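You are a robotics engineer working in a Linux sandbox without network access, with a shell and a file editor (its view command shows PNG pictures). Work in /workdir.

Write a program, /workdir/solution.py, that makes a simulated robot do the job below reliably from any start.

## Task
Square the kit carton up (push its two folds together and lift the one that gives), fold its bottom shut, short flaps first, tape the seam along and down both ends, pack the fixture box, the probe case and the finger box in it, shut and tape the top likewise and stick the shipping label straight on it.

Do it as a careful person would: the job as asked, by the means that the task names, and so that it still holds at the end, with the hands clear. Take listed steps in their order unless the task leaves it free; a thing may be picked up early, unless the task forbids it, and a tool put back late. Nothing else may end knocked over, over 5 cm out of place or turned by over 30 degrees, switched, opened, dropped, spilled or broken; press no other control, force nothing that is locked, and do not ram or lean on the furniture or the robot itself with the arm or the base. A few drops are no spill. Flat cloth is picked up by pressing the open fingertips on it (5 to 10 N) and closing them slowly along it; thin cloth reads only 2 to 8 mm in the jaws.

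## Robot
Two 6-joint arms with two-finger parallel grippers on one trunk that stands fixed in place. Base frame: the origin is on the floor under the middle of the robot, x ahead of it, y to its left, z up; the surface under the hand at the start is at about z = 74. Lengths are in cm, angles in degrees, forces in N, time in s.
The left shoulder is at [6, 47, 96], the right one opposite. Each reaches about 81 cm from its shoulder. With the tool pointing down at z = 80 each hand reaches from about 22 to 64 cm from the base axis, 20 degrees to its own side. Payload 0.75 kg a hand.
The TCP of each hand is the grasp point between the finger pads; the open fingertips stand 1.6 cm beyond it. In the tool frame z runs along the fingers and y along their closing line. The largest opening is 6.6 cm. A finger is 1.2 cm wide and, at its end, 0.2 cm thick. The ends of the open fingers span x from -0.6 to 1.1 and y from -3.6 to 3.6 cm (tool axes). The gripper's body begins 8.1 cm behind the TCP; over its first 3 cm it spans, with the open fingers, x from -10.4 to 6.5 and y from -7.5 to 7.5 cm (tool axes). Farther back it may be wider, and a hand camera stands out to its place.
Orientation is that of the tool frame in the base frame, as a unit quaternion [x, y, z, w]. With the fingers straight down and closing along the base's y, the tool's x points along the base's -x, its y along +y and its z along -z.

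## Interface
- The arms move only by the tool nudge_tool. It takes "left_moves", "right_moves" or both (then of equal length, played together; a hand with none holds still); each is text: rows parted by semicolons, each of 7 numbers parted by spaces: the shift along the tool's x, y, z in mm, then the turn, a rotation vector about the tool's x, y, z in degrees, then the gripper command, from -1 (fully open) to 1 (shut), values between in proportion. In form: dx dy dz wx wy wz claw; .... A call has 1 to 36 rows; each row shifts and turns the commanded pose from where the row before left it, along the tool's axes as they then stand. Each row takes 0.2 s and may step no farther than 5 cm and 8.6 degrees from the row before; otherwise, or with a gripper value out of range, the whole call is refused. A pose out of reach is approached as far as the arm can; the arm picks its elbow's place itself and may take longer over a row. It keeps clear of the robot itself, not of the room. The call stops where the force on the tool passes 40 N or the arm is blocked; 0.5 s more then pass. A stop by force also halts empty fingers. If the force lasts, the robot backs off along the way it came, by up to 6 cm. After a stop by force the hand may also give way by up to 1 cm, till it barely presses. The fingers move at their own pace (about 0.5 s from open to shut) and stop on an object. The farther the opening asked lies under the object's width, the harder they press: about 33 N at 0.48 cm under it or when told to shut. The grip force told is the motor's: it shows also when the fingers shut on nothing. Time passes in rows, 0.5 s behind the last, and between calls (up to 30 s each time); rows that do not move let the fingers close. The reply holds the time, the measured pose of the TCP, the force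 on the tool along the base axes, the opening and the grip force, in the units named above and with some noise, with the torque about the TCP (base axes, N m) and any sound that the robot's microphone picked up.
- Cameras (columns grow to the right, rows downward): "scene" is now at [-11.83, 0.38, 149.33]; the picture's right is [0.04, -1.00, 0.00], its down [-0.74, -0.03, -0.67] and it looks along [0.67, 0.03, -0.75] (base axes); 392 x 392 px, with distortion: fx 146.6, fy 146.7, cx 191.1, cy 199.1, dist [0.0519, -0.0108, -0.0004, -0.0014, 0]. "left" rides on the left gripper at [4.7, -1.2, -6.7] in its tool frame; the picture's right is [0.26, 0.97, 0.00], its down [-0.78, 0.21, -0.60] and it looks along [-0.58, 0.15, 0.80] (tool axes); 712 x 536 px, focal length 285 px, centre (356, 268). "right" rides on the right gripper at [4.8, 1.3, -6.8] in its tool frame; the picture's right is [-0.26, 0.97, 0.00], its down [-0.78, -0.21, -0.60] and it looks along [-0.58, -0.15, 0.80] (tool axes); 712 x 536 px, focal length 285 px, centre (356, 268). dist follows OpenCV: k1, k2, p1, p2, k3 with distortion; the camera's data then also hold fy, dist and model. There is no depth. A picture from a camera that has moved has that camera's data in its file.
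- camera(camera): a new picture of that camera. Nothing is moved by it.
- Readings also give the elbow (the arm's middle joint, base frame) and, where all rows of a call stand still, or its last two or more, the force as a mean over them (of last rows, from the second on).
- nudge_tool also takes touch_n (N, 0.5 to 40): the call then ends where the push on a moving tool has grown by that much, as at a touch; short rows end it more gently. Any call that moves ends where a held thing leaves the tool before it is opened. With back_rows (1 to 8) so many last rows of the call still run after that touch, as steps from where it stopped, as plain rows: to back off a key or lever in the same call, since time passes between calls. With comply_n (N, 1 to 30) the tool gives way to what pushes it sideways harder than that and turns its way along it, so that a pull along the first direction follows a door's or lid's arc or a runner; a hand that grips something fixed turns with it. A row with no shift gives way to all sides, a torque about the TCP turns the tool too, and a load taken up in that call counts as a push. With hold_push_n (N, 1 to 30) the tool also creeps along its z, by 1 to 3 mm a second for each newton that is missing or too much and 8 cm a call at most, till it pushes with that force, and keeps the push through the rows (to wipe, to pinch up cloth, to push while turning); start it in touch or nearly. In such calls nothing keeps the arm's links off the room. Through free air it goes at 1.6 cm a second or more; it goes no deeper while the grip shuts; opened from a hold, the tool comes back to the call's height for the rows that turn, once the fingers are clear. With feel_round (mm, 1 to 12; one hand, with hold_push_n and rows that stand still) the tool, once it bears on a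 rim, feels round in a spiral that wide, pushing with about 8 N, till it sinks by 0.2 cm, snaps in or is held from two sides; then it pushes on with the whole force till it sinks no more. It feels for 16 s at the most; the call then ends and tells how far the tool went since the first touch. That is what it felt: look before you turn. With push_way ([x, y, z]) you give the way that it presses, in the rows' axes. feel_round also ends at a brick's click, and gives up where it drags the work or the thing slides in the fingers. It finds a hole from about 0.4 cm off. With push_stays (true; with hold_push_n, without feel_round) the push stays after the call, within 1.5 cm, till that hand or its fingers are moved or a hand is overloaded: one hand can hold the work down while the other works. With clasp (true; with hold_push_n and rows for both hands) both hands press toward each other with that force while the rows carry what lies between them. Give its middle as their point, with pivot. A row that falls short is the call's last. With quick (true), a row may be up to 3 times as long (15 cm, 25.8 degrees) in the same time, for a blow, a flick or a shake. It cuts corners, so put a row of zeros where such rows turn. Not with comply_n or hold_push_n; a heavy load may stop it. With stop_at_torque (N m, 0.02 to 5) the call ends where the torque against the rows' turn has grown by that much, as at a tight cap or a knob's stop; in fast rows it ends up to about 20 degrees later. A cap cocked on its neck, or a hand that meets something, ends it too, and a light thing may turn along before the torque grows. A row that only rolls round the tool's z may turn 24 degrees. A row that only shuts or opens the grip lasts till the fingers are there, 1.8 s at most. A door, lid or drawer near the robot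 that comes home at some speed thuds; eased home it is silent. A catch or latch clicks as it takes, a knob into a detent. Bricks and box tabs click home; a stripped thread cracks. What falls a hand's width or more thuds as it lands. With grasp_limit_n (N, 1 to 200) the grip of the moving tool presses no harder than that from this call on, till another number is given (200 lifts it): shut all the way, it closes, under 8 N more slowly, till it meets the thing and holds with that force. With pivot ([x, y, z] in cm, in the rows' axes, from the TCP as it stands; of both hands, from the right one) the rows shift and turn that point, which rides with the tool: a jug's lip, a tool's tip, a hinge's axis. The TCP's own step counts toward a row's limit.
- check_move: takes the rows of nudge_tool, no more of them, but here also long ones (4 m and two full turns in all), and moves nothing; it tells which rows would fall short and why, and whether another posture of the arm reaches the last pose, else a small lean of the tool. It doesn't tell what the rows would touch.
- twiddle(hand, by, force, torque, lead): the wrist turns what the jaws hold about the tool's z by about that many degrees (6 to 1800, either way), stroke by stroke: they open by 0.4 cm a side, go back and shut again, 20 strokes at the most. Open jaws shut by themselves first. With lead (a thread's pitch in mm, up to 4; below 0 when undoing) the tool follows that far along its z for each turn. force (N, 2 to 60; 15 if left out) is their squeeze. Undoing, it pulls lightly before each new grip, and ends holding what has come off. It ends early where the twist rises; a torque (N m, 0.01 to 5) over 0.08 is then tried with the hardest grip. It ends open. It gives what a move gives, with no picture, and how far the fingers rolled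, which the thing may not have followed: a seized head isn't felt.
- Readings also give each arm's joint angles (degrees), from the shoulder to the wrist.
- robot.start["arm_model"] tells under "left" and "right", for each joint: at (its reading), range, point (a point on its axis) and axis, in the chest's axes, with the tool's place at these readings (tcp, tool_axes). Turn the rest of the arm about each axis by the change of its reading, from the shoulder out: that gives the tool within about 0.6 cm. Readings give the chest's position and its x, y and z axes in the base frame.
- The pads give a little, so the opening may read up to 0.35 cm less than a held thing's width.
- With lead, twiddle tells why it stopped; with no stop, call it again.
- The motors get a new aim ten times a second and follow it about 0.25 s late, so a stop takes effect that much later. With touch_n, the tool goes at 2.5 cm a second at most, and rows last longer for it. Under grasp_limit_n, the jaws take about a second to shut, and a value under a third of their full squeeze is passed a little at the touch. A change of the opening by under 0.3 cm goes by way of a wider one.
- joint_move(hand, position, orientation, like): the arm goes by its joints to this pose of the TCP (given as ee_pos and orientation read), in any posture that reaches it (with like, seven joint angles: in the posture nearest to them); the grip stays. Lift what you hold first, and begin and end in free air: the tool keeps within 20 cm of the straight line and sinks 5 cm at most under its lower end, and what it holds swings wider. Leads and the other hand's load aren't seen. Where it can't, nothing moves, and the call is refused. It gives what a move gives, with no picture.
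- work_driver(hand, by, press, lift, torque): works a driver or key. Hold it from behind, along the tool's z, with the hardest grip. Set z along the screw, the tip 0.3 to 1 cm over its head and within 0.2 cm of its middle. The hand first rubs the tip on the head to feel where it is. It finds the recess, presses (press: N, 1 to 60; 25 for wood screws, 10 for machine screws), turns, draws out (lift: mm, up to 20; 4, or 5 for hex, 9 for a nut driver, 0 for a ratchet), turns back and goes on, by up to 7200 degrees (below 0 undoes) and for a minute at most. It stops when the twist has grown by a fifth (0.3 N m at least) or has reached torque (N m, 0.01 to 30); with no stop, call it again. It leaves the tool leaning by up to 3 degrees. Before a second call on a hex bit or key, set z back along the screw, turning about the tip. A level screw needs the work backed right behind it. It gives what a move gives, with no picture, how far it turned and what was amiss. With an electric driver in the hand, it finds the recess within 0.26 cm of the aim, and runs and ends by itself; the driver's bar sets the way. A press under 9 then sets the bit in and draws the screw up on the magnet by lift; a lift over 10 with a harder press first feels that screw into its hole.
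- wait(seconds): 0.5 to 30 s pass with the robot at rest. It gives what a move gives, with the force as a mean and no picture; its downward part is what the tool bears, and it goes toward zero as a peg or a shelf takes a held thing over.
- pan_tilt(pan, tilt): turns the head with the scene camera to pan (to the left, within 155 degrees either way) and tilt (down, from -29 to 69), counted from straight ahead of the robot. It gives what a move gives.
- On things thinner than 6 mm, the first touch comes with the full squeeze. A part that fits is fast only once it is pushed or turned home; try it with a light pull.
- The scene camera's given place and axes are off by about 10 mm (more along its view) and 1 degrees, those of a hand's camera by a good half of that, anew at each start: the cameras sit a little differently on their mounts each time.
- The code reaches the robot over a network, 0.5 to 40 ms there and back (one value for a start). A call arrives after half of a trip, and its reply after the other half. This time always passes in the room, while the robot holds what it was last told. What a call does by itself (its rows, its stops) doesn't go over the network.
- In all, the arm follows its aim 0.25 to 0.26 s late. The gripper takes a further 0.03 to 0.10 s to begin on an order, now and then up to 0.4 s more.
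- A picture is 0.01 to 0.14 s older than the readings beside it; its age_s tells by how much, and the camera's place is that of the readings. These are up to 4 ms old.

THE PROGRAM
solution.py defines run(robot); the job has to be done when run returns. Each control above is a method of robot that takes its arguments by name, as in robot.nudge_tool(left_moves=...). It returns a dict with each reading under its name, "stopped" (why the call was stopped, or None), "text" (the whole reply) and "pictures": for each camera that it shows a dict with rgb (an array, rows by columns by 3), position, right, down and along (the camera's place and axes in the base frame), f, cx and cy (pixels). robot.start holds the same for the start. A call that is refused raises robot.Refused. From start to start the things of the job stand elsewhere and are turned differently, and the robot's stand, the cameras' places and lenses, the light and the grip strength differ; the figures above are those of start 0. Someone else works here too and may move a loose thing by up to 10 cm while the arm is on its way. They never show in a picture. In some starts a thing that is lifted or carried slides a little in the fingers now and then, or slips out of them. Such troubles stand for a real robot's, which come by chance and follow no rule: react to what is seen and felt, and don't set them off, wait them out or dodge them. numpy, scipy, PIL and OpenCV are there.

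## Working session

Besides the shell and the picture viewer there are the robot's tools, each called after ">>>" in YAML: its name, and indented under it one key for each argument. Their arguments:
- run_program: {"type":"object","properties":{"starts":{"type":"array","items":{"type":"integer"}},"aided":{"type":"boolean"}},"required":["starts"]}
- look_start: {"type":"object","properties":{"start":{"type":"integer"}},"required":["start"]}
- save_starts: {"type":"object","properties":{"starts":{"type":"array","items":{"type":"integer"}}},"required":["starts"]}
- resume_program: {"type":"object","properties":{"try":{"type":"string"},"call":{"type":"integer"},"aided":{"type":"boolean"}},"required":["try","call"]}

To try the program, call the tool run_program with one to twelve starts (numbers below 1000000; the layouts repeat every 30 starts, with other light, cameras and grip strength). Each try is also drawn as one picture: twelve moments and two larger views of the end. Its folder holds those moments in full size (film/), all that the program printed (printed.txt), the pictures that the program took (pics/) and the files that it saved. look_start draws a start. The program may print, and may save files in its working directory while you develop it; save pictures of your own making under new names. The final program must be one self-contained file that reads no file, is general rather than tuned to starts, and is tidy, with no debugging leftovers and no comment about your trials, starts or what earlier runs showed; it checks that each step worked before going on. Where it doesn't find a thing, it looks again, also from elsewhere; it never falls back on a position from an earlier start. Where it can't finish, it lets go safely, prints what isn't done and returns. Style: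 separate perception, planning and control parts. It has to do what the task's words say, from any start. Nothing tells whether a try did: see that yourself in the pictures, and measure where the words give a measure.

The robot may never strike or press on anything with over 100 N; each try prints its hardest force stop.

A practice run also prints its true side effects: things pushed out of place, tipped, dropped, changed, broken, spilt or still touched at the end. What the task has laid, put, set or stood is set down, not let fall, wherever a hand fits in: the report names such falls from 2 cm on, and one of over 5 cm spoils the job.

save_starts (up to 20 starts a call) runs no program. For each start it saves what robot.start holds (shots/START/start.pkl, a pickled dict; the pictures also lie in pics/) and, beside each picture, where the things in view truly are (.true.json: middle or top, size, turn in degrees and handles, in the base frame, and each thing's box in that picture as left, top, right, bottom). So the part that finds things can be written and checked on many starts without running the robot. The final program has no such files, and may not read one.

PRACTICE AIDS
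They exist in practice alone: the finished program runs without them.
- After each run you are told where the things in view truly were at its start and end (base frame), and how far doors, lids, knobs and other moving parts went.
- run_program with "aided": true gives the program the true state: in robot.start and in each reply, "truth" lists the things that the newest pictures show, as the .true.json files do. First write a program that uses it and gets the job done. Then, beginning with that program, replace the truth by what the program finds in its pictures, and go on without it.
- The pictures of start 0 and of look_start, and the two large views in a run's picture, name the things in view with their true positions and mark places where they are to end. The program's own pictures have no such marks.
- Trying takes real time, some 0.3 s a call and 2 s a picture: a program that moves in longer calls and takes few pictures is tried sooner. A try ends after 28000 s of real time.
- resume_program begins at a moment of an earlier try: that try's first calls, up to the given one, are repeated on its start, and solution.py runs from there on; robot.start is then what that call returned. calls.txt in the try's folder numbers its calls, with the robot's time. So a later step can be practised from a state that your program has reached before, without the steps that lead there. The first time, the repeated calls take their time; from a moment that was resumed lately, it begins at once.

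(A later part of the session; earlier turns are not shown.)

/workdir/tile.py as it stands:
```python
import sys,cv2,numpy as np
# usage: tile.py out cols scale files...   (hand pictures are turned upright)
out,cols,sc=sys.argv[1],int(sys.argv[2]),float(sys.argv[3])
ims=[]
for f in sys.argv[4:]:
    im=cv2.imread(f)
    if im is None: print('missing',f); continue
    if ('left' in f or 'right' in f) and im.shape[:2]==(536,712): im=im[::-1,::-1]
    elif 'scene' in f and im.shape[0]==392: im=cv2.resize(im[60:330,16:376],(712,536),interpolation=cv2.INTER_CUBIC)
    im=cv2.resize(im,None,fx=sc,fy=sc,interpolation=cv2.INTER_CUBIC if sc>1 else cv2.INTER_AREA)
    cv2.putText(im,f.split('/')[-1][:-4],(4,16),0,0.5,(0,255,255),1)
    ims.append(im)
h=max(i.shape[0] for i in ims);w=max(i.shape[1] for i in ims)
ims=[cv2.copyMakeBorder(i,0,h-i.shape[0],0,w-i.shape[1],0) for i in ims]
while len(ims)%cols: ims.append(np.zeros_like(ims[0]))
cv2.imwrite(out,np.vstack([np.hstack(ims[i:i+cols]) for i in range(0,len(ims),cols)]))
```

View /workdir/v/a.png

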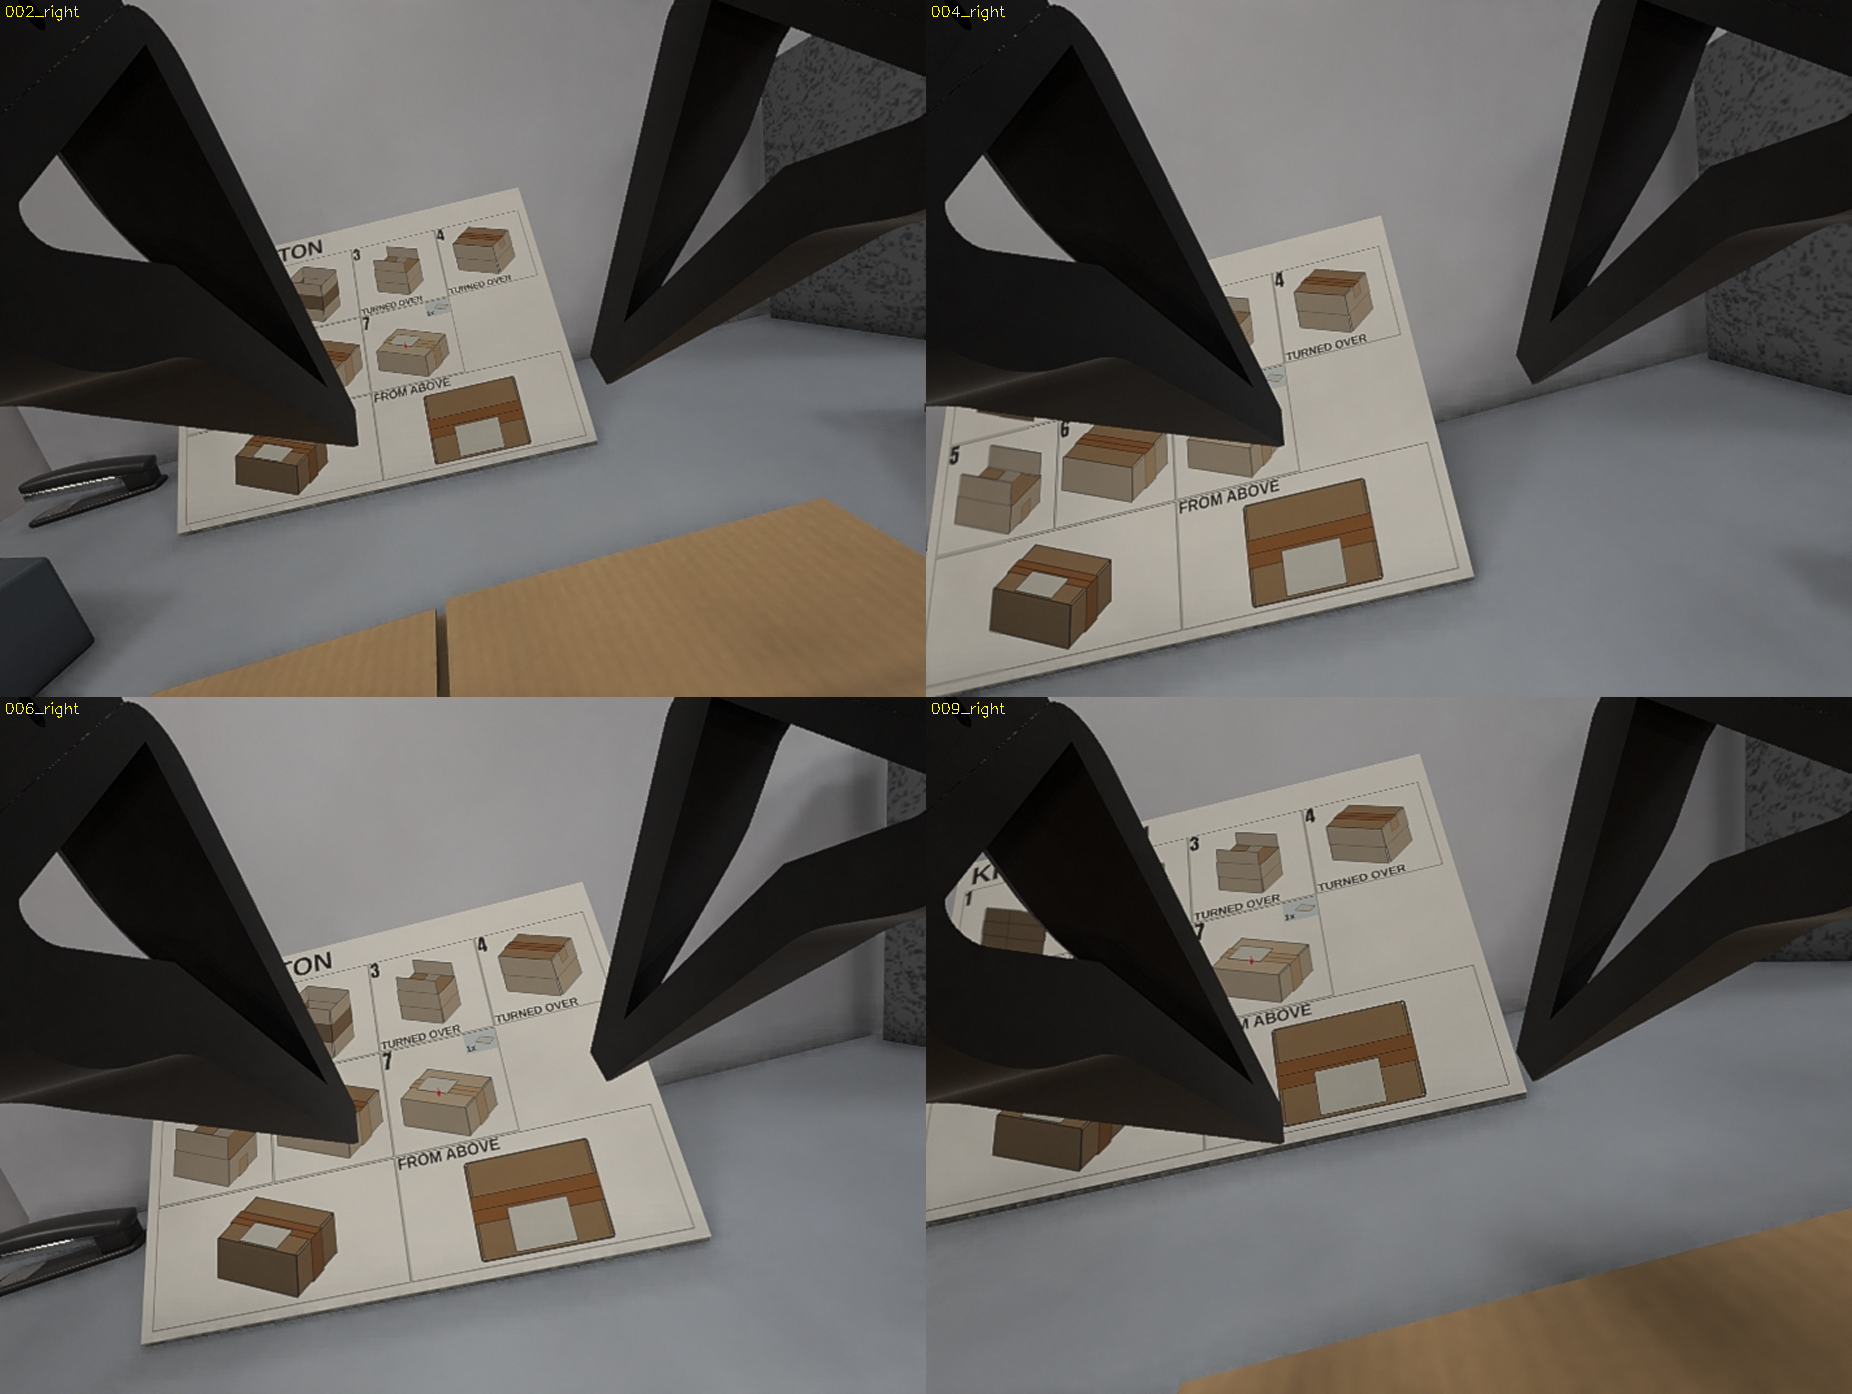

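View /workdir/v/b.png

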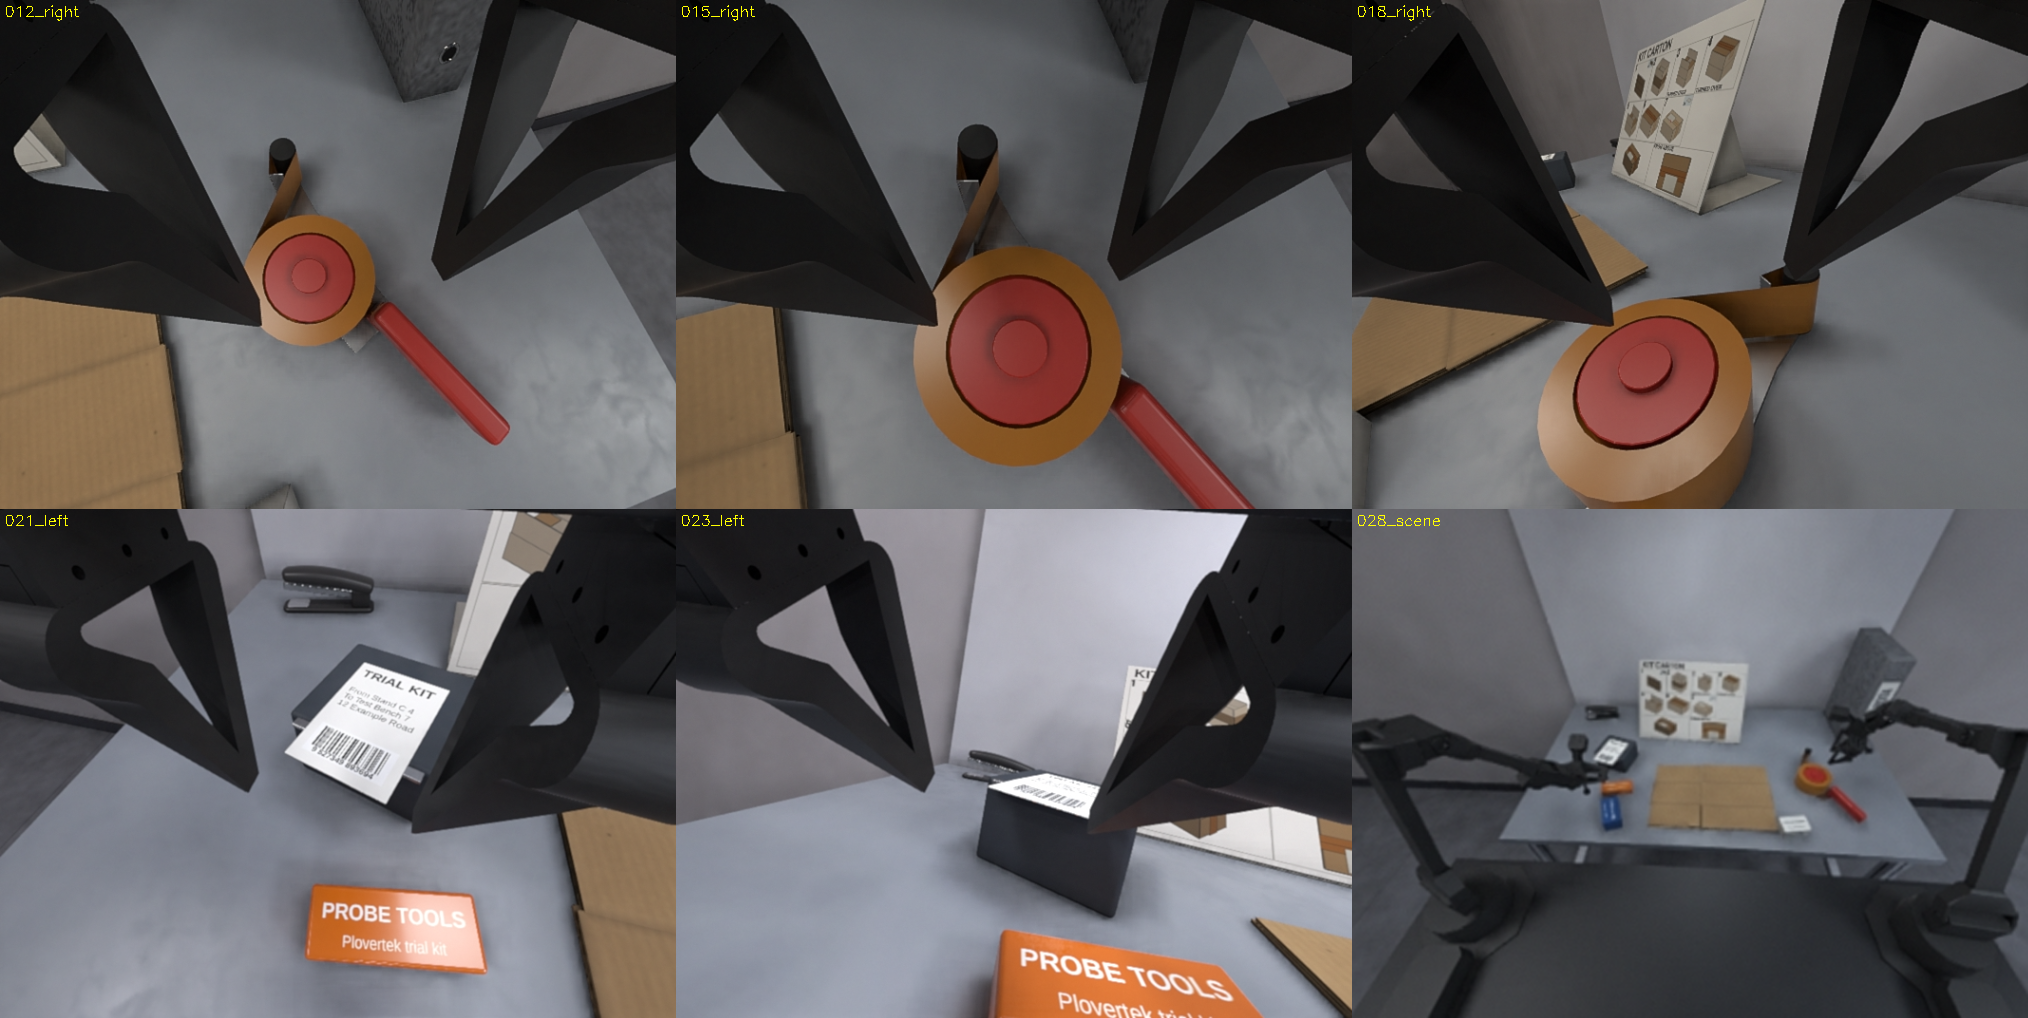

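View /workdir/runs/003_start0/film.png

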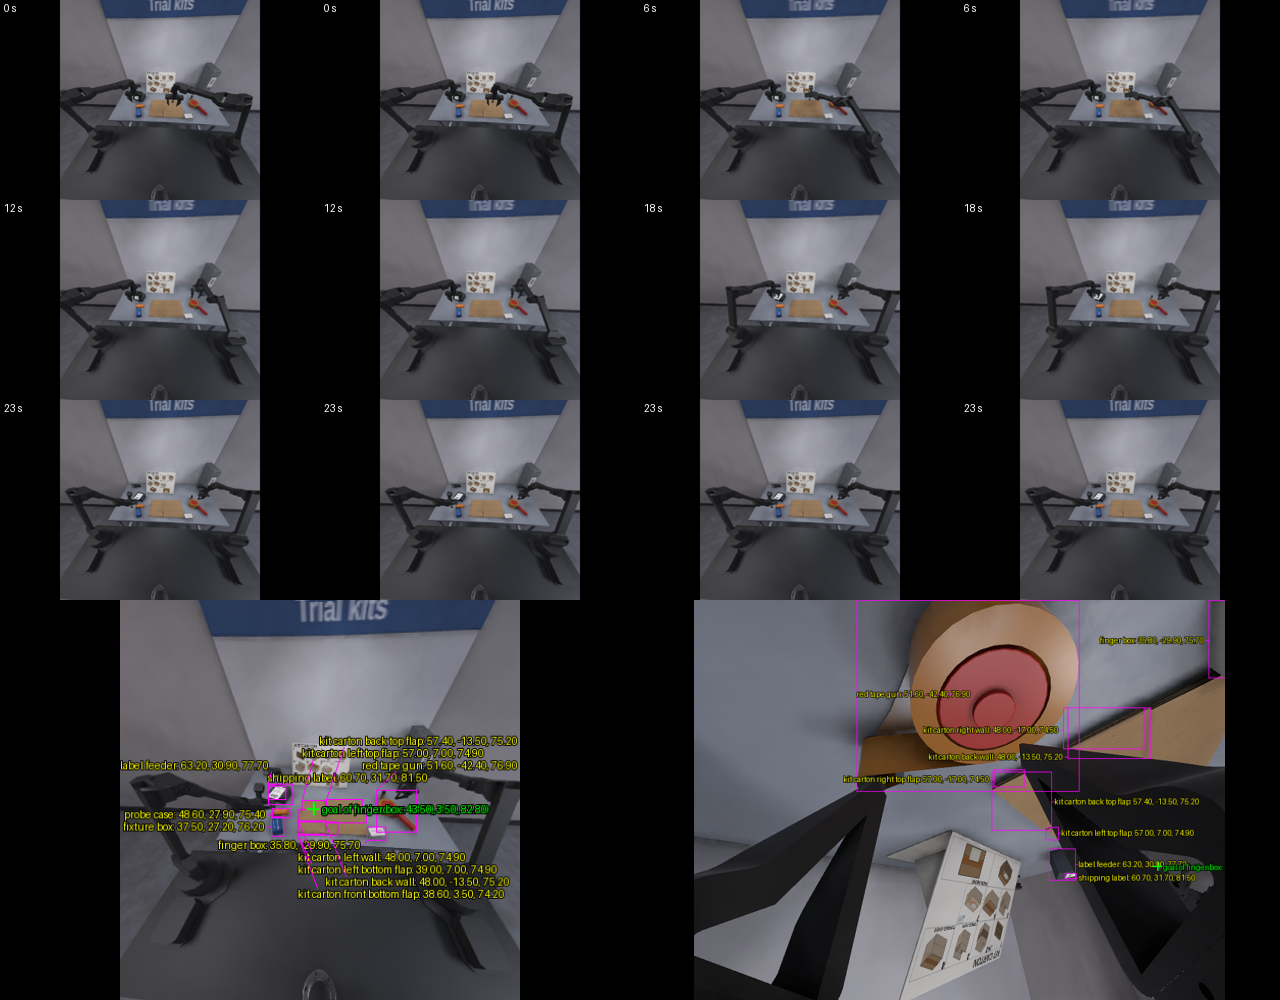

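```bash
cd /workdir
cat > /tmp/ov.py <<'E'
import pickle,json,cv2,numpy as np
def proj(p,X):
    d=np.atleast_2d(X)-p['position']
    z=d@p['along']; x=d@p['right']/z; y=d@p['down']/z
    return np.c_[p['cx']+p['f']*x,p['cy']+p['f']*y]
ims=[]
for s in (0,1,2,3):
    d=pickle.load(open(f'shots/{s}/start.pkl','rb'))
    T={t['name']:t for t in json.load(open(f'shots/{s}/pics/000_scene.true.json'))['things']}
    c=np.array(T['kit carton']['centre']);a=np.radians(T['kit carton']['yaw']+90)
    R=np.array([[np.cos(a),-np.sin(a),0],[np.sin(a),np.cos(a),0],[0,0,1]])
    for cam in ('left','right'):
        p=d['pictures'][cam]; im=p['rgb'][:,:,::-1].copy()
        polys=[c+np.array([[-13.6,-29,1.1],[13.6,-29,1.1],[13.6,-5,1.1],[-13.6,-5,1.1]])@R.T, c+np.array([[-13.2,12,.5],[13.2,12,.5],[13.2,-5,1.1],[-13.2,-5,1.1]])@R.T]
        for n in ['fixture box','probe case','finger box','shipping label']:
            t=T[n];a=np.radians(t['yaw']);R2=np.array([[np.cos(a),-np.sin(a),0],[np.sin(a),np.cos(a),0],[0,0,1]])
            polys.append(np.array(t['centre'])+(np.array([[1,1,1],[1,-1,1],[-1,-1,1],[-1,1,1]])*t['size']/2)@R2.T)
        for P in polys:
            if ((P-p['position'])@p['along']).min()>3: cv2.polylines(im,[proj(p,P).astype(np.int32)],True,(0,255,0),1)
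        ims.append(cv2.resize(im[::-1,::-1],None,fx=.68,fy=.68,interpolation=cv2.INTER_AREA))
cv2.imwrite('v/a.png',np.vstack([np.hstack(ims[:4]),np.hstack(ims[4:])]))
E
python3 /tmp/ov.py
```

```text
(no output)
```

View /workdir/v/a.png

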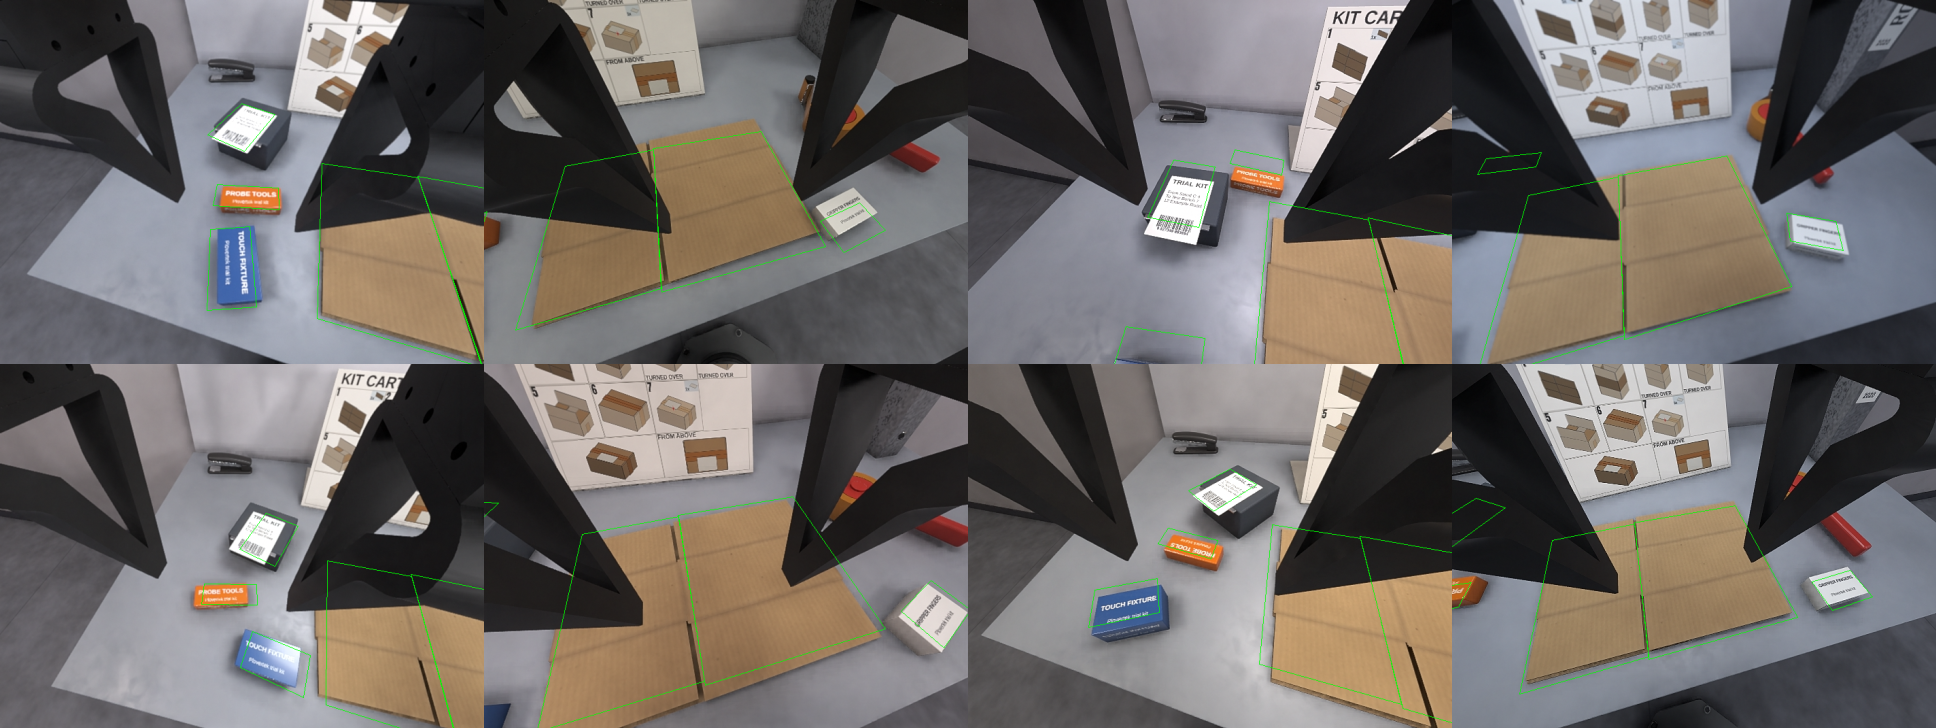

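```bash
mkdir -p /workdir/src; cd /workdir; cat > src/base0.py <<'E'
import numpy as np, cv2, pickle
from scipy.spatial.transform import Rotation as Rot
np.set_printoptions(precision=2, suppress=True, linewidth=200)
X,Y,Z=np.eye(3)
def unit(v):
    v=np.asarray(v,float); return v/np.linalg.norm(v)
def rot(axis,deg): return Rot.from_rotvec(unit(axis)*np.radians(deg)).as_matrix()
def frame(p=(0,0,0),R=np.eye(3)):
    T=np.eye(4);T[:3,:3]=R;T[:3,3]=p;return T
def inv(T): return frame(-T[:3,:3].T@T[:3,3],T[:3,:3].T)
def apply(T,P): return np.asarray(P,float)@T[:3,:3].T+T[:3,3]
def about(p,axis,deg):
    R=rot(axis,deg);p=np.asarray(p,float);return frame(p-R@p,R)
def aim(heading,dip,roll=0):
    """tool z heads `heading` deg from +x, `dip` deg below horizontal; roll 0 has the camera underneath"""
    return rot(Z,heading)@rot(Y,dip-90)@np.diag([-1.,1,-1])@rot(Z,roll)
def tip(p,R,off=(0,0,1.6)): return frame(np.asarray(p,float)-R@np.array(off,float),R)
def between(A,B,s):
    rv=Rot.from_matrix(A[:3,:3].T@B[:3,:3]).as_rotvec()
    return frame(A[:3,3]+s*(B[:3,3]-A[:3,3]),A[:3,:3]@Rot.from_rotvec(rv*s).as_matrix())
def gap(A,B):
    return np.linalg.norm(A[:3,3]-B[:3,3]),np.degrees(Rot.from_matrix(A[:3,:3].T@B[:3,:3]).magnitude())

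class Kin:
    IDX=[0,1,3,4,5,6]
    def __init__(s,m,chest):
        s.at=np.array(m['at'])[s.IDX]; s.range=np.array(m['range'])[s.IDX]
        s.pt=np.array(m['point'])[s.IDX]+chest; s.ax=np.array([unit(m['axis'][i]) for i in s.IDX])
        s.T0=frame(np.array(m['tcp'])+chest,Rot.from_matrix(np.array(m['tool_axes']).T).as_matrix())
    def chain(s,q):
        T=np.eye(4);pts=[];axs=[]
        for i in range(6):
            pts.append(apply(T,s.pt[i]));axs.append(T[:3,:3]@s.ax[i])
            T=T@about(s.pt[i],s.ax[i],q[i]-s.at[i])
        return T@s.T0,np.array(pts),np.array(axs)
    def fk(s,q): return s.chain(q)[0]
    def ik(s,G,q):
        q=np.array(q,float)
        for _ in range(60):
            T,p,a=s.chain(q)
            e=np.r_[G[:3,3]-T[:3,3],20*Rot.from_matrix(G[:3,:3]@T[:3,:3].T).as_rotvec()]
            if np.linalg.norm(e)<.02: break
            J=np.r_[np.cross(a,T[:3,3]-p).T,20*a.T]
            d=np.degrees(np.linalg.solve(J.T@J+.3*np.eye(6),J.T@e))
            q=np.clip(q+d*min(1,15/abs(d).max()),*s.range.T)
        return q,np.linalg.norm(e)

class Bot:
    def __init__(s,robot):
        s.robot=robot; s.r=robot.start; s.n=0; s.log=[]
        s.cmd={h:s.pose(h) for h in ('left','right')}
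        s.grip={h:1-2*min(1,s.r[h+'_gripper_width']/6.6) if s.r[h+'_grasp_force']<3 else 1 for h in s.cmd}
        s.truth=s.r.get('truth',[])
    def pose(s,h): return frame(s.r[h+'_ee_pos'],Rot.from_quat(s.r[h+'_orientation']).as_matrix())
    def q(s,h): return np.array(s.r[h+'_joint angles'])[Kin.IDX]
    def T(s,name):
        for t in s.truth:
            if t['name']==name: return t
    def angles(s):
        o=[]
        for t in sorted(s.truth,key=lambda t:t['name']):
            if 'now' in t: o.append('%s=%.0f'%(''.join(w[0] for w in t['name'].split()[2:] if w!='flap'),t['now']))
        c=s.T('kit carton')
        if c: o.append('C%s y%.0f t%.0f'%(c['centre'],c['yaw'],c['tilt']))
        return ' '.join(o)
    def report(s,hands,tag=''):
        r=s.r
        for h in hands:
            P=s.pose(h)
            print('#%d %s t%.1f %s p%s err%s %.1fdeg F%s w%.2f g%.0f q%s'%(s.n,tag,r['t'],h[0],P[:3,3],P[:3,3]-s.cmd[h][:3,3],gap(P,s.cmd[h])[1],np.array(r[h+'_force']),r[h+'_gripper_width'],r[h+'_grasp_force'],s.q(h).round().astype(int)))
        for l in r['text'].split('\n'):
            k=l.split(':')[0]
            if not (k.startswith(('left_','right_','chest','head','truth')) or k=='t' or 'joints allow' in k): print('    !',l[:250])
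        if s.truth: print('     ',s.angles())
    def move(s,left=None,right=None,gl=None,gr=None,step=3.,turn=7.,hold=0,tag='',quiet=False,**opt):
        paths={h:(p if isinstance(p,list) else [p]) for h,p in (('left',left),('right',right)) if p is not None}
        for h,g in (('left',gl),('right',gr)):
            if g is not None:
                s.grip[h]=g; paths.setdefault(h,[s.cmd[h]])
        n=max(map(len,paths.values())); seq={h:[s.cmd[h]] for h in paths}
        for i in range(n):
            goal={h:p[min(i,len(p)-1)] for h,p in paths.items()}; a={h:seq[h][-1] for h in paths}
            k=max(1,max(int(np.ceil(max(gap(a[h],goal[h])[0]/step,gap(a[h],goal[h])[1]/turn)-1e-6)) for h in paths))
            for h in paths: seq[h]+=[between(a[h],goal[h],(j+1)/k) for j in range(k)]
        for h in paths: seq[h]+=[seq[h][-1]]*hold
        N=len(next(iter(seq.values())))-1
        for i in range(0,N,36):
            args={}
            for h,P in seq.items():
                rows=[]
                for A,B in zip(P[i:i+36],P[i+1:i+37]):
                    D=inv(A)@B
                    rows.append(' '.join('%.3f'%v for v in [*D[:3,3]*10,*Rot.from_matrix(D[:3,:3]).as_rotvec(degrees=True),s.grip[h]]))
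                args[h+'_moves']='; '.join(rows); s.cmd[h]=P[min(i+36,N)]
            s.r=s.robot.nudge_tool(**args,**opt); s.n+=1; s.truth=s.r.get('truth',[])
            if not quiet or s.r['stopped']: s.report(paths,tag)
            if s.r['stopped'] or 'out of reach' in s.r['text']:
                for h in paths: s.cmd[h]=s.pose(h)
                return False
        return True
    def wait(s,t):
        s.r=s.robot.wait(seconds=t); s.n+=1; s.truth=s.r.get('truth',[]); print('#%d wait'%s.n,s.angles())
    def pic(s,*cams):
        for cam in cams:
            c=s.robot.camera(camera=cam); s.n+=1; s.truth=c.get('truth',[])
            p=c['pictures'][cam]
            s.log.append(dict(cam=cam,n=s.n,pic=p,r={k:v for k,v in s.r.items() if k not in('pictures','text')},truth=s.truth))
        return p
    def save(s,name='log.pkl'): pickle.dump(dict(start=s.robot.start,log=s.log),open(name,'wb'))
def shift(T,d): return frame(d)@T
E
cat > src/e1.py <<'E'
def run(robot):
    b=Bot(robot)
    rng=np.random.default_rng(1)
    K={h:Kin(robot.start['arm_model'][h],np.array([0,0,96.])) for h in ('left','right')}
    c=np.array(b.T('kit carton')['centre'])+[0,-8.5,0]
    for h,sg in (('right',-1),('left',1)):
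        o='left' if h=='right' else 'right'
        b.move(**{o:frame([35,-sg*42,105],aim(0,90))})
        pc=robot.start['pictures'][h]; C=inv(frame(robot.start[h+'_ee_pos'],Rot.from_quat(robot.start[h+'_orientation']).as_matrix()))@frame(pc['position'],np.c_[pc['right'],pc['down'],pc['along']])
        k=0
        while k<22:
            R=aim(-sg*rng.uniform(0,90),rng.uniform(45,110),rng.uniform(-70,70))
            d=R@C[:3,:3]@unit([rng.uniform(-.2,.2),rng.uniform(-.7,-.3),1])
            if d[2]>-.6: continue
            dist=rng.uniform(26,42)
            G=frame(c+[0,sg*4,0]-d*dist-R@C[:3,3],R)
            if G[2,3]<88 or G[0,3]<26 or G[0,3]>56: continue
            q=b.q(h);ok=True
            for t in np.linspace(.1,1,10):
                q,e=K[h].ik(between(b.cmd[h],G,t),q)
                if e>.1 or abs(q[4])<15 or q[2]<20: ok=False;break
            if not ok: continue
            b.move(**{h:G},hold=1); b.pic(h); k+=1
            if k%4==0: b.pic('scene')
    b.save()
E
cat src/base0.py src/e1.py > solution.py
```

```text
(no output)
```

>>> run_program:
  starts: [0,1]
  aided: true

```text
start 0: the program ran to its end; ended at 124 s after 100 calls; force stops 0; side effects: none; picture: runs/005_start0/film.png
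truly, at the start (base frame, cm): kit carton middle [48.0, 3.5, 74.2], turned -90.0 degrees; fixture box middle [37.5, 27.2, 76.2], turned -162.0 degrees; kit carton inside top [43.5, 3.5, 82.8], turned -90.0 degrees; probe case middle [48.6, 27.9, 75.4], turned -80.0 degrees; finger box middle [35.8, -29.9, 75.7], turned -81.0 degrees; shipping label middle [60.7, 31.7, 81.5], turned -107.0 degrees; kit carton back bottom flap middle [38.6, -13.5, 75.2], turned to 0.0 degrees (shut 90.0, open 0.0); kit carton back wall middle [48.0, -13.5, 75.2], turned to 178.0 degrees (shut 90.0, open 0.0); kit carton front bottom flap middle [38.6, 3.5, 74.2], turned to 0.0 degrees (shut 90.0, open 0.0); kit carton left bottom flap middle [39.0, 7.0, 74.9], turned to 0.0 degrees (shut 90.0, open 0.0); kit carton left wall middle [48.0, 7.0, 74.9], turned to 2.0 degrees (shut 90.0, open 0.0); kit carton back top flap middle [57.4, -13.5, 75.2], turned to 0.0 degrees (shut 90.0, open 0.0); label feeder middle [63.2, 30.9, 77.7], turned -107.0 degrees; kit carton left top flap middle [57.0, 7.0, 74.9], turned to 0.0 degrees (shut 90.0, open 0.0); kit carton front top flap middle [57.4, 3.5, 74.2], turned to 0.0 degrees (shut 90.0, open 0.0); red tape gun middle [51.6, -42.4, 76.9], turned 26.0 degrees
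truly, at the end (base frame, cm): kit carton middle [48.0, 3.5, 74.2], turned -90.0 degrees; fixture box middle [37.5, 27.2, 76.2], turned -162.0 degrees; kit carton inside top [43.5, 3.5, 82.8], turned -90.0 degrees; probe case middle [48.6, 27.9, 75.4], turned -80.0 degrees; finger box middle [35.8, -29.9, 75.7], turned -81.0 degrees; shipping label middle [60.7, 31.7, 81.5], turned -107.0 degrees; kit carton left bottom flap middle [39.0, 7.0, 74.9], turned to 0.0 degrees (shut 90.0, open 0.0); kit carton front bottom flap middle [38.6, 3.5, 74.2], turned to 0.0 degrees (shut 90.0, open 0.0); kit carton left wall middle [48.0, 7.0, 74.9], turned to 2.0 degrees (shut 90.0, open 0.0); kit carton left top flap middle [57.0, 7.0, 74.9], turned to 0.0 degrees (shut 90.0, open 0.0); kit carton back bottom flap middle [38.6, -13.5, 75.2], turned to 0.0 degrees (shut 90.0, open 0.0); kit carton front top flap middle [57.4, 3.5, 74.2], turned to 0.0 degrees (shut 90.0, open 0.0); kit carton back wall middle [48.0, -13.5, 75.2], turned to 178.0 degrees (shut 90.0, open 0.0); kit carton right bottom flap middle [39.0, -17.0, 74.5], turned to -0.0 degrees (shut 90.0, open 0.0); kit carton right wall middle [48.0, -17.0, 74.5], turned to 2.0 degrees (shut 90.0, open 0.0); kit carton back top flap middle [57.4, -13.5, 75.2], turned to 0.0 degrees (shut 90.0, open 0.0)
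truly, parts that move: kit carton back bottom flap turns from 90 (shut) to 0 (open) degrees: 0 at the start, 0 to 0 on the way, 0 at the end; kit carton back wall turns from 90 (shut) to 0 (open) degrees: 178 at the start, 178 to 178 on the way, 178 at the end; kit carton front bottom flap turns from 90 (shut) to 0 (open) degrees: 0 at the start, 0 to 0 on the way, 0 at the end; kit carton left bottom flap turns from 90 (shut) to 0 (open) degrees: 0 at the start, 0 to 0 on the way, 0 at the end; kit carton left wall turns from 90 (shut) to 0 (open) degrees: 2 at the start, 2 to 2 on the way, 2 at the end; kit carton back top flap turns from 90 (shut) to 0 (open) degrees: 0 at the start, 0 to 0 on the way, 0 at the end; kit carton left top flap turns from 90 (shut) to 0 (open) degrees: 0 at the start, 0 to 0 on the way, 0 at the end; kit carton front top flap turns from 90 (shut) to 0 (open) degrees: 0 at the start, 0 to 0 on the way, 0 at the end
6 -1.9] w6.61 g0 q[ 31  21  84  27  54 -73]
      bb=0 bt=0 bw=178 fb=0 ft=0 lb=0 lt=0 lw=2 rt=-0
#72  t96.6 l p[43.83  7.69 95.18] err[ 0.11  0.28 -0.03] 0.7deg F[-6.2  8.3 -1.3] w6.61 g0 q[46 30 68  0 68 -7]
      bb=0 bt=0 bw=178 fb=0 ft=0 lb=0 lt=0 lw=2 rt=-0
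#74  t98.0 l p[48.89  7.06 97.8 ] err[-0.24 -0.01 -0.04] 0.7deg F[-10.8   9.   -4.3] w6.61 g0 q[ 41  48  31   7  93 -13]
      bb=0 bt=0 bw=178 fb=0 ft=0 lb=0 lt=0 lw=2 rt=-0
#76  t99.8 l p[46.38  8.31 99.53] err[ 0.3   0.1  -0.87] 1.0deg F[ 8.8 -7.7  2.2] w6.61 g0 q[ 42  29  64   5  69 -40]
      bb=0 bt=0 bw=178 fb=0 ft=0 lb=0 lt=0 lw=2 rt=-0
#79  t101.8 l p[35.38 11.43 90.15] err[ 0.27 -0.1  -0.27] 0.7deg F[ 5.2 -5.9 -0.8] w6.61 g0 q[ 55  10 118 -32  20 -22]
      bb=0 bt=0 bw=178 fb=0 ft=0 lb=0 lt=0 lw=2 rt=-0
#81  t105.8 l p[38.66  8.43 95.35] err[-0.32  0.17 -0.08] 1.3deg F[-4.8  5.1 -0.4] w6.61 g0 q[49 14 97  4 41 46]
      bb=0 bt=0 bw=178 fb=0 ft=0 lb=0 lt=0 lw=2 rt=-0
#83  t108.3 l p[44.88  4.19 96.75] err[-0.34 -0.1  -0.1 ] 0.3deg F[-8.4  8.5 -2.2] w6.61 g0 q[ 43  38  52  13  77 -19]
      bb=0 bt=0 bw=178 fb=0 ft=0 lb=0 lt=0 lw=2 rt=-0 C[48.0, 3.5, 74.2] y-90 t0
#85  t110.3 l p[ 34.64   4.85 104.65] err[ 0.26 -0.32 -0.8 ] 0.9deg F[ 5.1 -7.3  1.5] w6.61 g0 q[ 62  18  72 -17  74  39]
      bb=0 bt=0 bw=178 fb=0 ft=0 lb=0 lt=0 lw=2 rt=-0
#88  t112.3 l p[44.71 11.29 98.78] err[-0.3   0.06  0.01] 0.7deg F[-5.7  4.8 -2.5] w6.61 g0 q[ 39  19  81  11  58 -31]
      bb=0 bt=0 bw=178 fb=0 ft=0 lb=0 lt=0 lw=2 C[48.0, 3.5, 74.2] y-90 t0
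#90  t114.9 l p[30.93  1.49 96.99] err[ 0.03  0.22 -0.23] 1.0deg F[-2.6  8.3 -1.4] w6.61 g0 q[ 70  23  80 -25  64  75]
      bb=0 bt=0 bw=178 fb=0 ft=0 lb=0 lt=0 lw=2 rt=-0 C[48.0, 3.5, 74.2] y-90 t0
#92  t117.2 l p[41.73  7.47 89.61] err[-0.33  0.24  0.03] 0.7deg F[-5.7  5.5 -0.2] w6.61 g0 q[ 44  26  89  13  44 -12]
      bb=0 bt=0 bw=178 fb=0 ft=0 lb=0 lt=0 lw=2 rt=-0 C[48.0, 3.5, 74.2] y-90 t0
#94  t119.2 l p[ 36.7    2.42 104.58] err[ 0.2   0.11 -0.28] 1.1deg F[-6.   8.5 -4.1] w6.61 g0 q[ 56  45  22  -3 110 -11]
      bb=0 bt=0 bw=178 fb=0 ft=0 lb=0 lt=0 lw=2 rt=-0 C[48.0, 3.5, 74.2] y-90 t0
#97  t122.0 l p[41.27 -3.64 96.17] err[ 0.23  0.17 -0.19] 0.8deg F[-4.4 10.5 -1.3] w6.61 g0 q[ 60  56  21 -16  91  55]
      bb=0 bt=0 bw=178 fb=0 ft=0 lb=0 lt=0 lw=2 rt=-0
#99  t123.9 l p[41.2   2.35 96.44] err[-0.17 -0.3  -1.07] 1.3deg F[  6.6 -11.4   1.3] w6.61 g0 q[ 59  35  60 -23  73  22]
      bb=0 bt=0 bw=178 fb=0 ft=0 lb=0 lt=0 lw=2 rt=-0 C[48.0, 3.5, 74.2] y-90 t0

start 1: the program ran to its end; ended at 126 s after 100 calls; force stops 0; side effects: none; picture: runs/005_start1/film.png
truly, at the start (base frame, cm): kit carton middle [43.0, 3.5, 74.2], turned -90.0 degrees; fixture box middle [30.1, 26.3, 76.2], turned 98.0 degrees; kit carton inside top [38.5, 3.5, 82.8], turned -90.0 degrees; probe case middle [63.9, 19.1, 75.4], turned -93.0 degrees; finger box middle [35.7, -32.4, 75.7], turned -115.0 degrees; shipping label middle [50.7, 30.0, 81.5], turned -88.0 degrees; kit carton back bottom flap middle [33.6, -13.5, 75.2], turned to 0.0 degrees (shut 90.0, open 0.0); kit carton back wall middle [43.0, -13.5, 75.2], turned to 178.0 degrees (shut 90.0, open 0.0); label feeder middle [53.3, 30.1, 77.7], turned -88.0 degrees; kit carton left wall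 middle [43.0, 7.0, 74.9], turned to 2.0 degrees (shut 90.0, open 0.0); kit carton left bottom flap middle [34.0, 7.0, 74.9], turned to 0.0 degrees (shut 90.0, open 0.0); kit carton front bottom flap middle [33.6, 3.5, 74.2], turned to 0.0 degrees (shut 90.0, open 0.0); kit carton left top flap middle [52.0, 7.0, 74.9], turned to 0.0 degrees (shut 90.0, open 0.0); kit carton back top flap middle [52.4, -13.5, 75.2], turned to 0.0 degrees (shut 90.0, open 0.0); kit carton front top flap middle [52.4, 3.5, 74.2], turned to 0.0 degrees (shut 90.0, open 0.0)
truly, at the end (base frame, cm): fixture box middle [30.1, 26.3, 76.2], turned 98.0 degrees; kit carton inside top [38.5, 3.5, 82.8], turned -90.0 degrees; probe case middle [63.9, 19.1, 75.4], turned -93.0 degrees; finger box middle [35.7, -32.4, 75.7], turned -115.0 degrees; shipping label middle [50.7, 30.0, 81.5], turned -88.0 degrees; kit carton left bottom flap middle [34.0, 7.0, 74.9], turned to 0.0 degrees (shut 90.0, open 0.0); kit carton front bottom flap middle [33.6, 3.5, 74.2], turned to 0.0 degrees (shut 90.0, open 0.0); kit carton left wall middle [43.0, 7.0, 74.9], turned to 2.0 degrees (shut 90.0, open 0.0); kit carton back bottom flap middle [33.6, -13.5, 75.2], turned to 0.0 degrees (shut 90.0, open 0.0); kit carton back wall middle [43.0, -13.5, 75.2], turned to 178.0 degrees (shut 90.0, open 0.0); kit carton right bottom flap middle [34.0, -17.0, 74.5], turned to -0.0 degrees (shut 90.0, open 0.0); kit carton left top flap middle [52.0, 7.0, 74.9], turned to 0.0 degrees (shut 90.0, open 0.0); kit carton front top flap middle [52.4, 3.5, 74.2], turned to 0.0 degrees (shut 90.0, open 0.0); kit carton right wall middle [43.0, -17.0, 74.5], turned to 2.0 degrees (shut 90.0, open 0.0); kit carton back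 top flap middle [52.4, -13.5, 75.2], turned to 0.0 degrees (shut 90.0, open 0.0); red tape gun middle [60.6, -38.4, 76.9], turned 1.0 degrees
truly, parts that move: kit carton back bottom flap turns from 90 (shut) to 0 (open) degrees: 0 at the start, 0 to 0 on the way, 0 at the end; kit carton back wall turns from 90 (shut) to 0 (open) degrees: 178 at the start, 178 to 178 on the way, 178 at the end; kit carton left wall turns from 90 (shut) to 0 (open) degrees: 2 at the start, 2 to 2 on the way, 2 at the end; kit carton left bottom flap turns from 90 (shut) to 0 (open) degrees: 0 at the start, 0 to 0 on the way, 0 at the end; kit carton front bottom flap turns from 90 (shut) to 0 (open) degrees: 0 at the start, 0 to 0 on the way, 0 at the end; kit carton left top flap turns from 90 (shut) to 0 (open) degrees: 0 at the start, 0 to 0 on the way, 0 at the end; kit carton back top flap turns from 90 (shut) to 0 (open) degrees: 0 at the start, 0 to 0 on the way, 0 at the end; kit carton front top flap turns from 90 (shut) to 0 (open) degrees: 0 at the start, 0 to 0 on the way, 0 at the end
78 fb=0 ft=0 lb=0 lt=0 lw=2 rt=-0
#70  t94.5 l p[ 28.77   1.05 101.91] err[ 0.07 -0.   -1.06] 1.4deg F[ 1.1 -3.2 -1.2] w6.60 g0 q[ 71  19  76 -22  69   7]
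      bb=0 bt=0 bw=178 fb=0 ft=0 lb=0 lt=0 lw=2 rt=-0
#72  t96.6 l p[42.83 12.76 98.02] err[-0.01  0.04  0.46] 0.9deg F[-1.3  0.4  0.9] w6.60 g0 q[ 35  13  95  28  48 -72]
      bb=0 bt=0 bw=178 fb=0 ft=0 lb=0 lt=0 lw=2 rt=-0
#74  t98.8 l p[38.94  7.72 95.05] err[ 0.01  0.36 -0.05] 0.7deg F[-4.6  6.2 -0.5] w6.60 g0 q[51 23 80 -2 63 -2]
      bb=0 bt=0 bw=178 fb=0 ft=0 lb=0 lt=0 lw=2 rt=-0
#76  t99.9 l p[44.26  7.25 97.79] err[-0.05  0.25  0.08] 0.8deg F[-7.1  7.1 -1.4] w6.60 g0 q[ 44  35  55   6  81 -11]
      bb=0 bt=0 bw=178 fb=0 ft=0 lb=0 lt=0 lw=2 rt=-0
#79  t101.7 l p[41.5   8.09 99.6 ] err[ 0.26  0.03 -0.72] 0.9deg F[ 7.  -6.9  0.9] w6.60 g0 q[ 46  21  76   3  64 -36]
      bb=0 bt=0 bw=178 fb=0 ft=0 lb=0 lt=0 lw=2 rt=-0
#81  t103.7 l p[30.68 11.59 90.13] err[ 0.44  0.25 -0.27] 1.1deg F[ 4.1 -4.9 -1.4] w6.60 g0 q[ 62   6 124 -43  22  -6]
      bb=0 bt=0 bw=178 fb=0 ft=0 lb=0 lt=0 lw=2 rt=-0
#83  t107.7 l p[34.05  8.53 95.26] err[-0.11  0.21 -0.03] 0.7deg F[-3.9  4.9 -1.2] w6.60 g0 q[ 54   9 105   0  38  54]
      bb=0 bt=0 bw=178 fb=0 ft=0 lb=0 lt=0 lw=2 rt=-0
#85  t110.2 l p[40.2   4.25 96.7 ] err[-0.2   0.06 -0.02] 0.6deg F[-6.6  6.  -2.5] w6.60 g0 q[ 47  30  66  13  70 -17]
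      bb=0 bt=0 bw=178 fb=0 ft=0 lb=0 lt=0 lw=2 rt=-0 C[43.0, 3.5, 74.2] y-90 t0
#88  t112.2 l p[ 29.58   5.19 104.12] err[-0.01 -0.01 -1.25] 1.7deg F[ 0.9 -1.2 -3. ] w6.60 g0 q[ 68  13  80 -19  73  45]
      bb=0 bt=0 bw=178 fb=0 ft=0 lb=0 lt=0 lw=2 rt=-0
#90  t115.3 l p[ 35.34   3.45 108.25] err[-0.04  0.    0.12] 0.9deg F[-3.2  5.6 -0.7] w6.60 g0 q[ 58  42  20  -5 114 104]
      bb=0 bt=0 bw=178 fb=0 ft=0 lb=0 lt=0 lw=2 rt=-0
#92  t119.5 l p[40.38 11.05 98.23] err[ 0.18 -0.06 -0.46] 0.7deg F[ 5.6 -4.5 -1.2] w6.60 g0 q[ 43  14  90  10  54 -27]
      bb=0 bt=0 bw=178 fb=0 ft=0 lb=0 lt=0 lw=2 rt=-0
#94  t122.1 l p[26.27  1.71 97.05] err[ 0.17  0.33 -0.08] 0.8deg F[-1.5  7.2 -0.5] w6.60 g0 q[ 75  20  85 -27  65  81]
      bb=0 bt=0 bw=178 fb=0 ft=0 lb=0 lt=0 lw=2 rt=-0
#97  t124.3 l p[37.28  7.38 89.45] err[ 0.01  0.22 -0.02] 0.5deg F[-4.   3.   1.2] w6.60 g0 q[49 21 98 12 39 -8]
      bb=0 bt=0 bw=178 fb=0 ft=0 lb=0 lt=0 lw=2 rt=-0 C[43.0, 3.5, 74.2] y-90 t0
#99  t126.3 l p[ 31.77   2.54 104.58] err[ 0.1   0.3  -0.14] 0.9deg F[-5.5  9.3 -4.2] w6.60 g0 q[61 32 46 -4 99 -6]
      bb=0 bt=0 bw=178 fb=0 ft=0 lb=0 lt=0 lw=2 rt=-0
```

```bash
cd /workdir; ls runs; grep -v "^      " runs/004_start0/printed.txt | cut -c1-150 | head -30; ls runs/004_start0; P=runs/004_start0/pics; python3 tile.py v/a.png 6 0.45 $(ls $P/*right.png | head -24)
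```

```text
002_start1
003_start0
005_start0
005_start1grep: runs/004_start0/printed.txt: No such file or directory
ls: cannot access 'runs/004_start0': No such file or directory
ls: cannot access 'runs/004_start0/pics/*right.png': No such file or directory
Traceback (most recent call last):
  File "/workdir/tile.py", line 13, in <module>
    h=max(i.shape[0] for i in ims);w=max(i.shape[1] for i in ims)
ValueError: max() iterable argument is empty
```

```bash
cd /workdir; ls runs/005_start0; P=runs/005_start0/pics; python3 tile.py v/a.png 6 0.45 $(ls $P/*right.png | tail -12) $(ls $P/*left.png | tail -12)
```

```text
calls.txt
film
film.png
log.pkl
pics
printed.txt
solution.py
```

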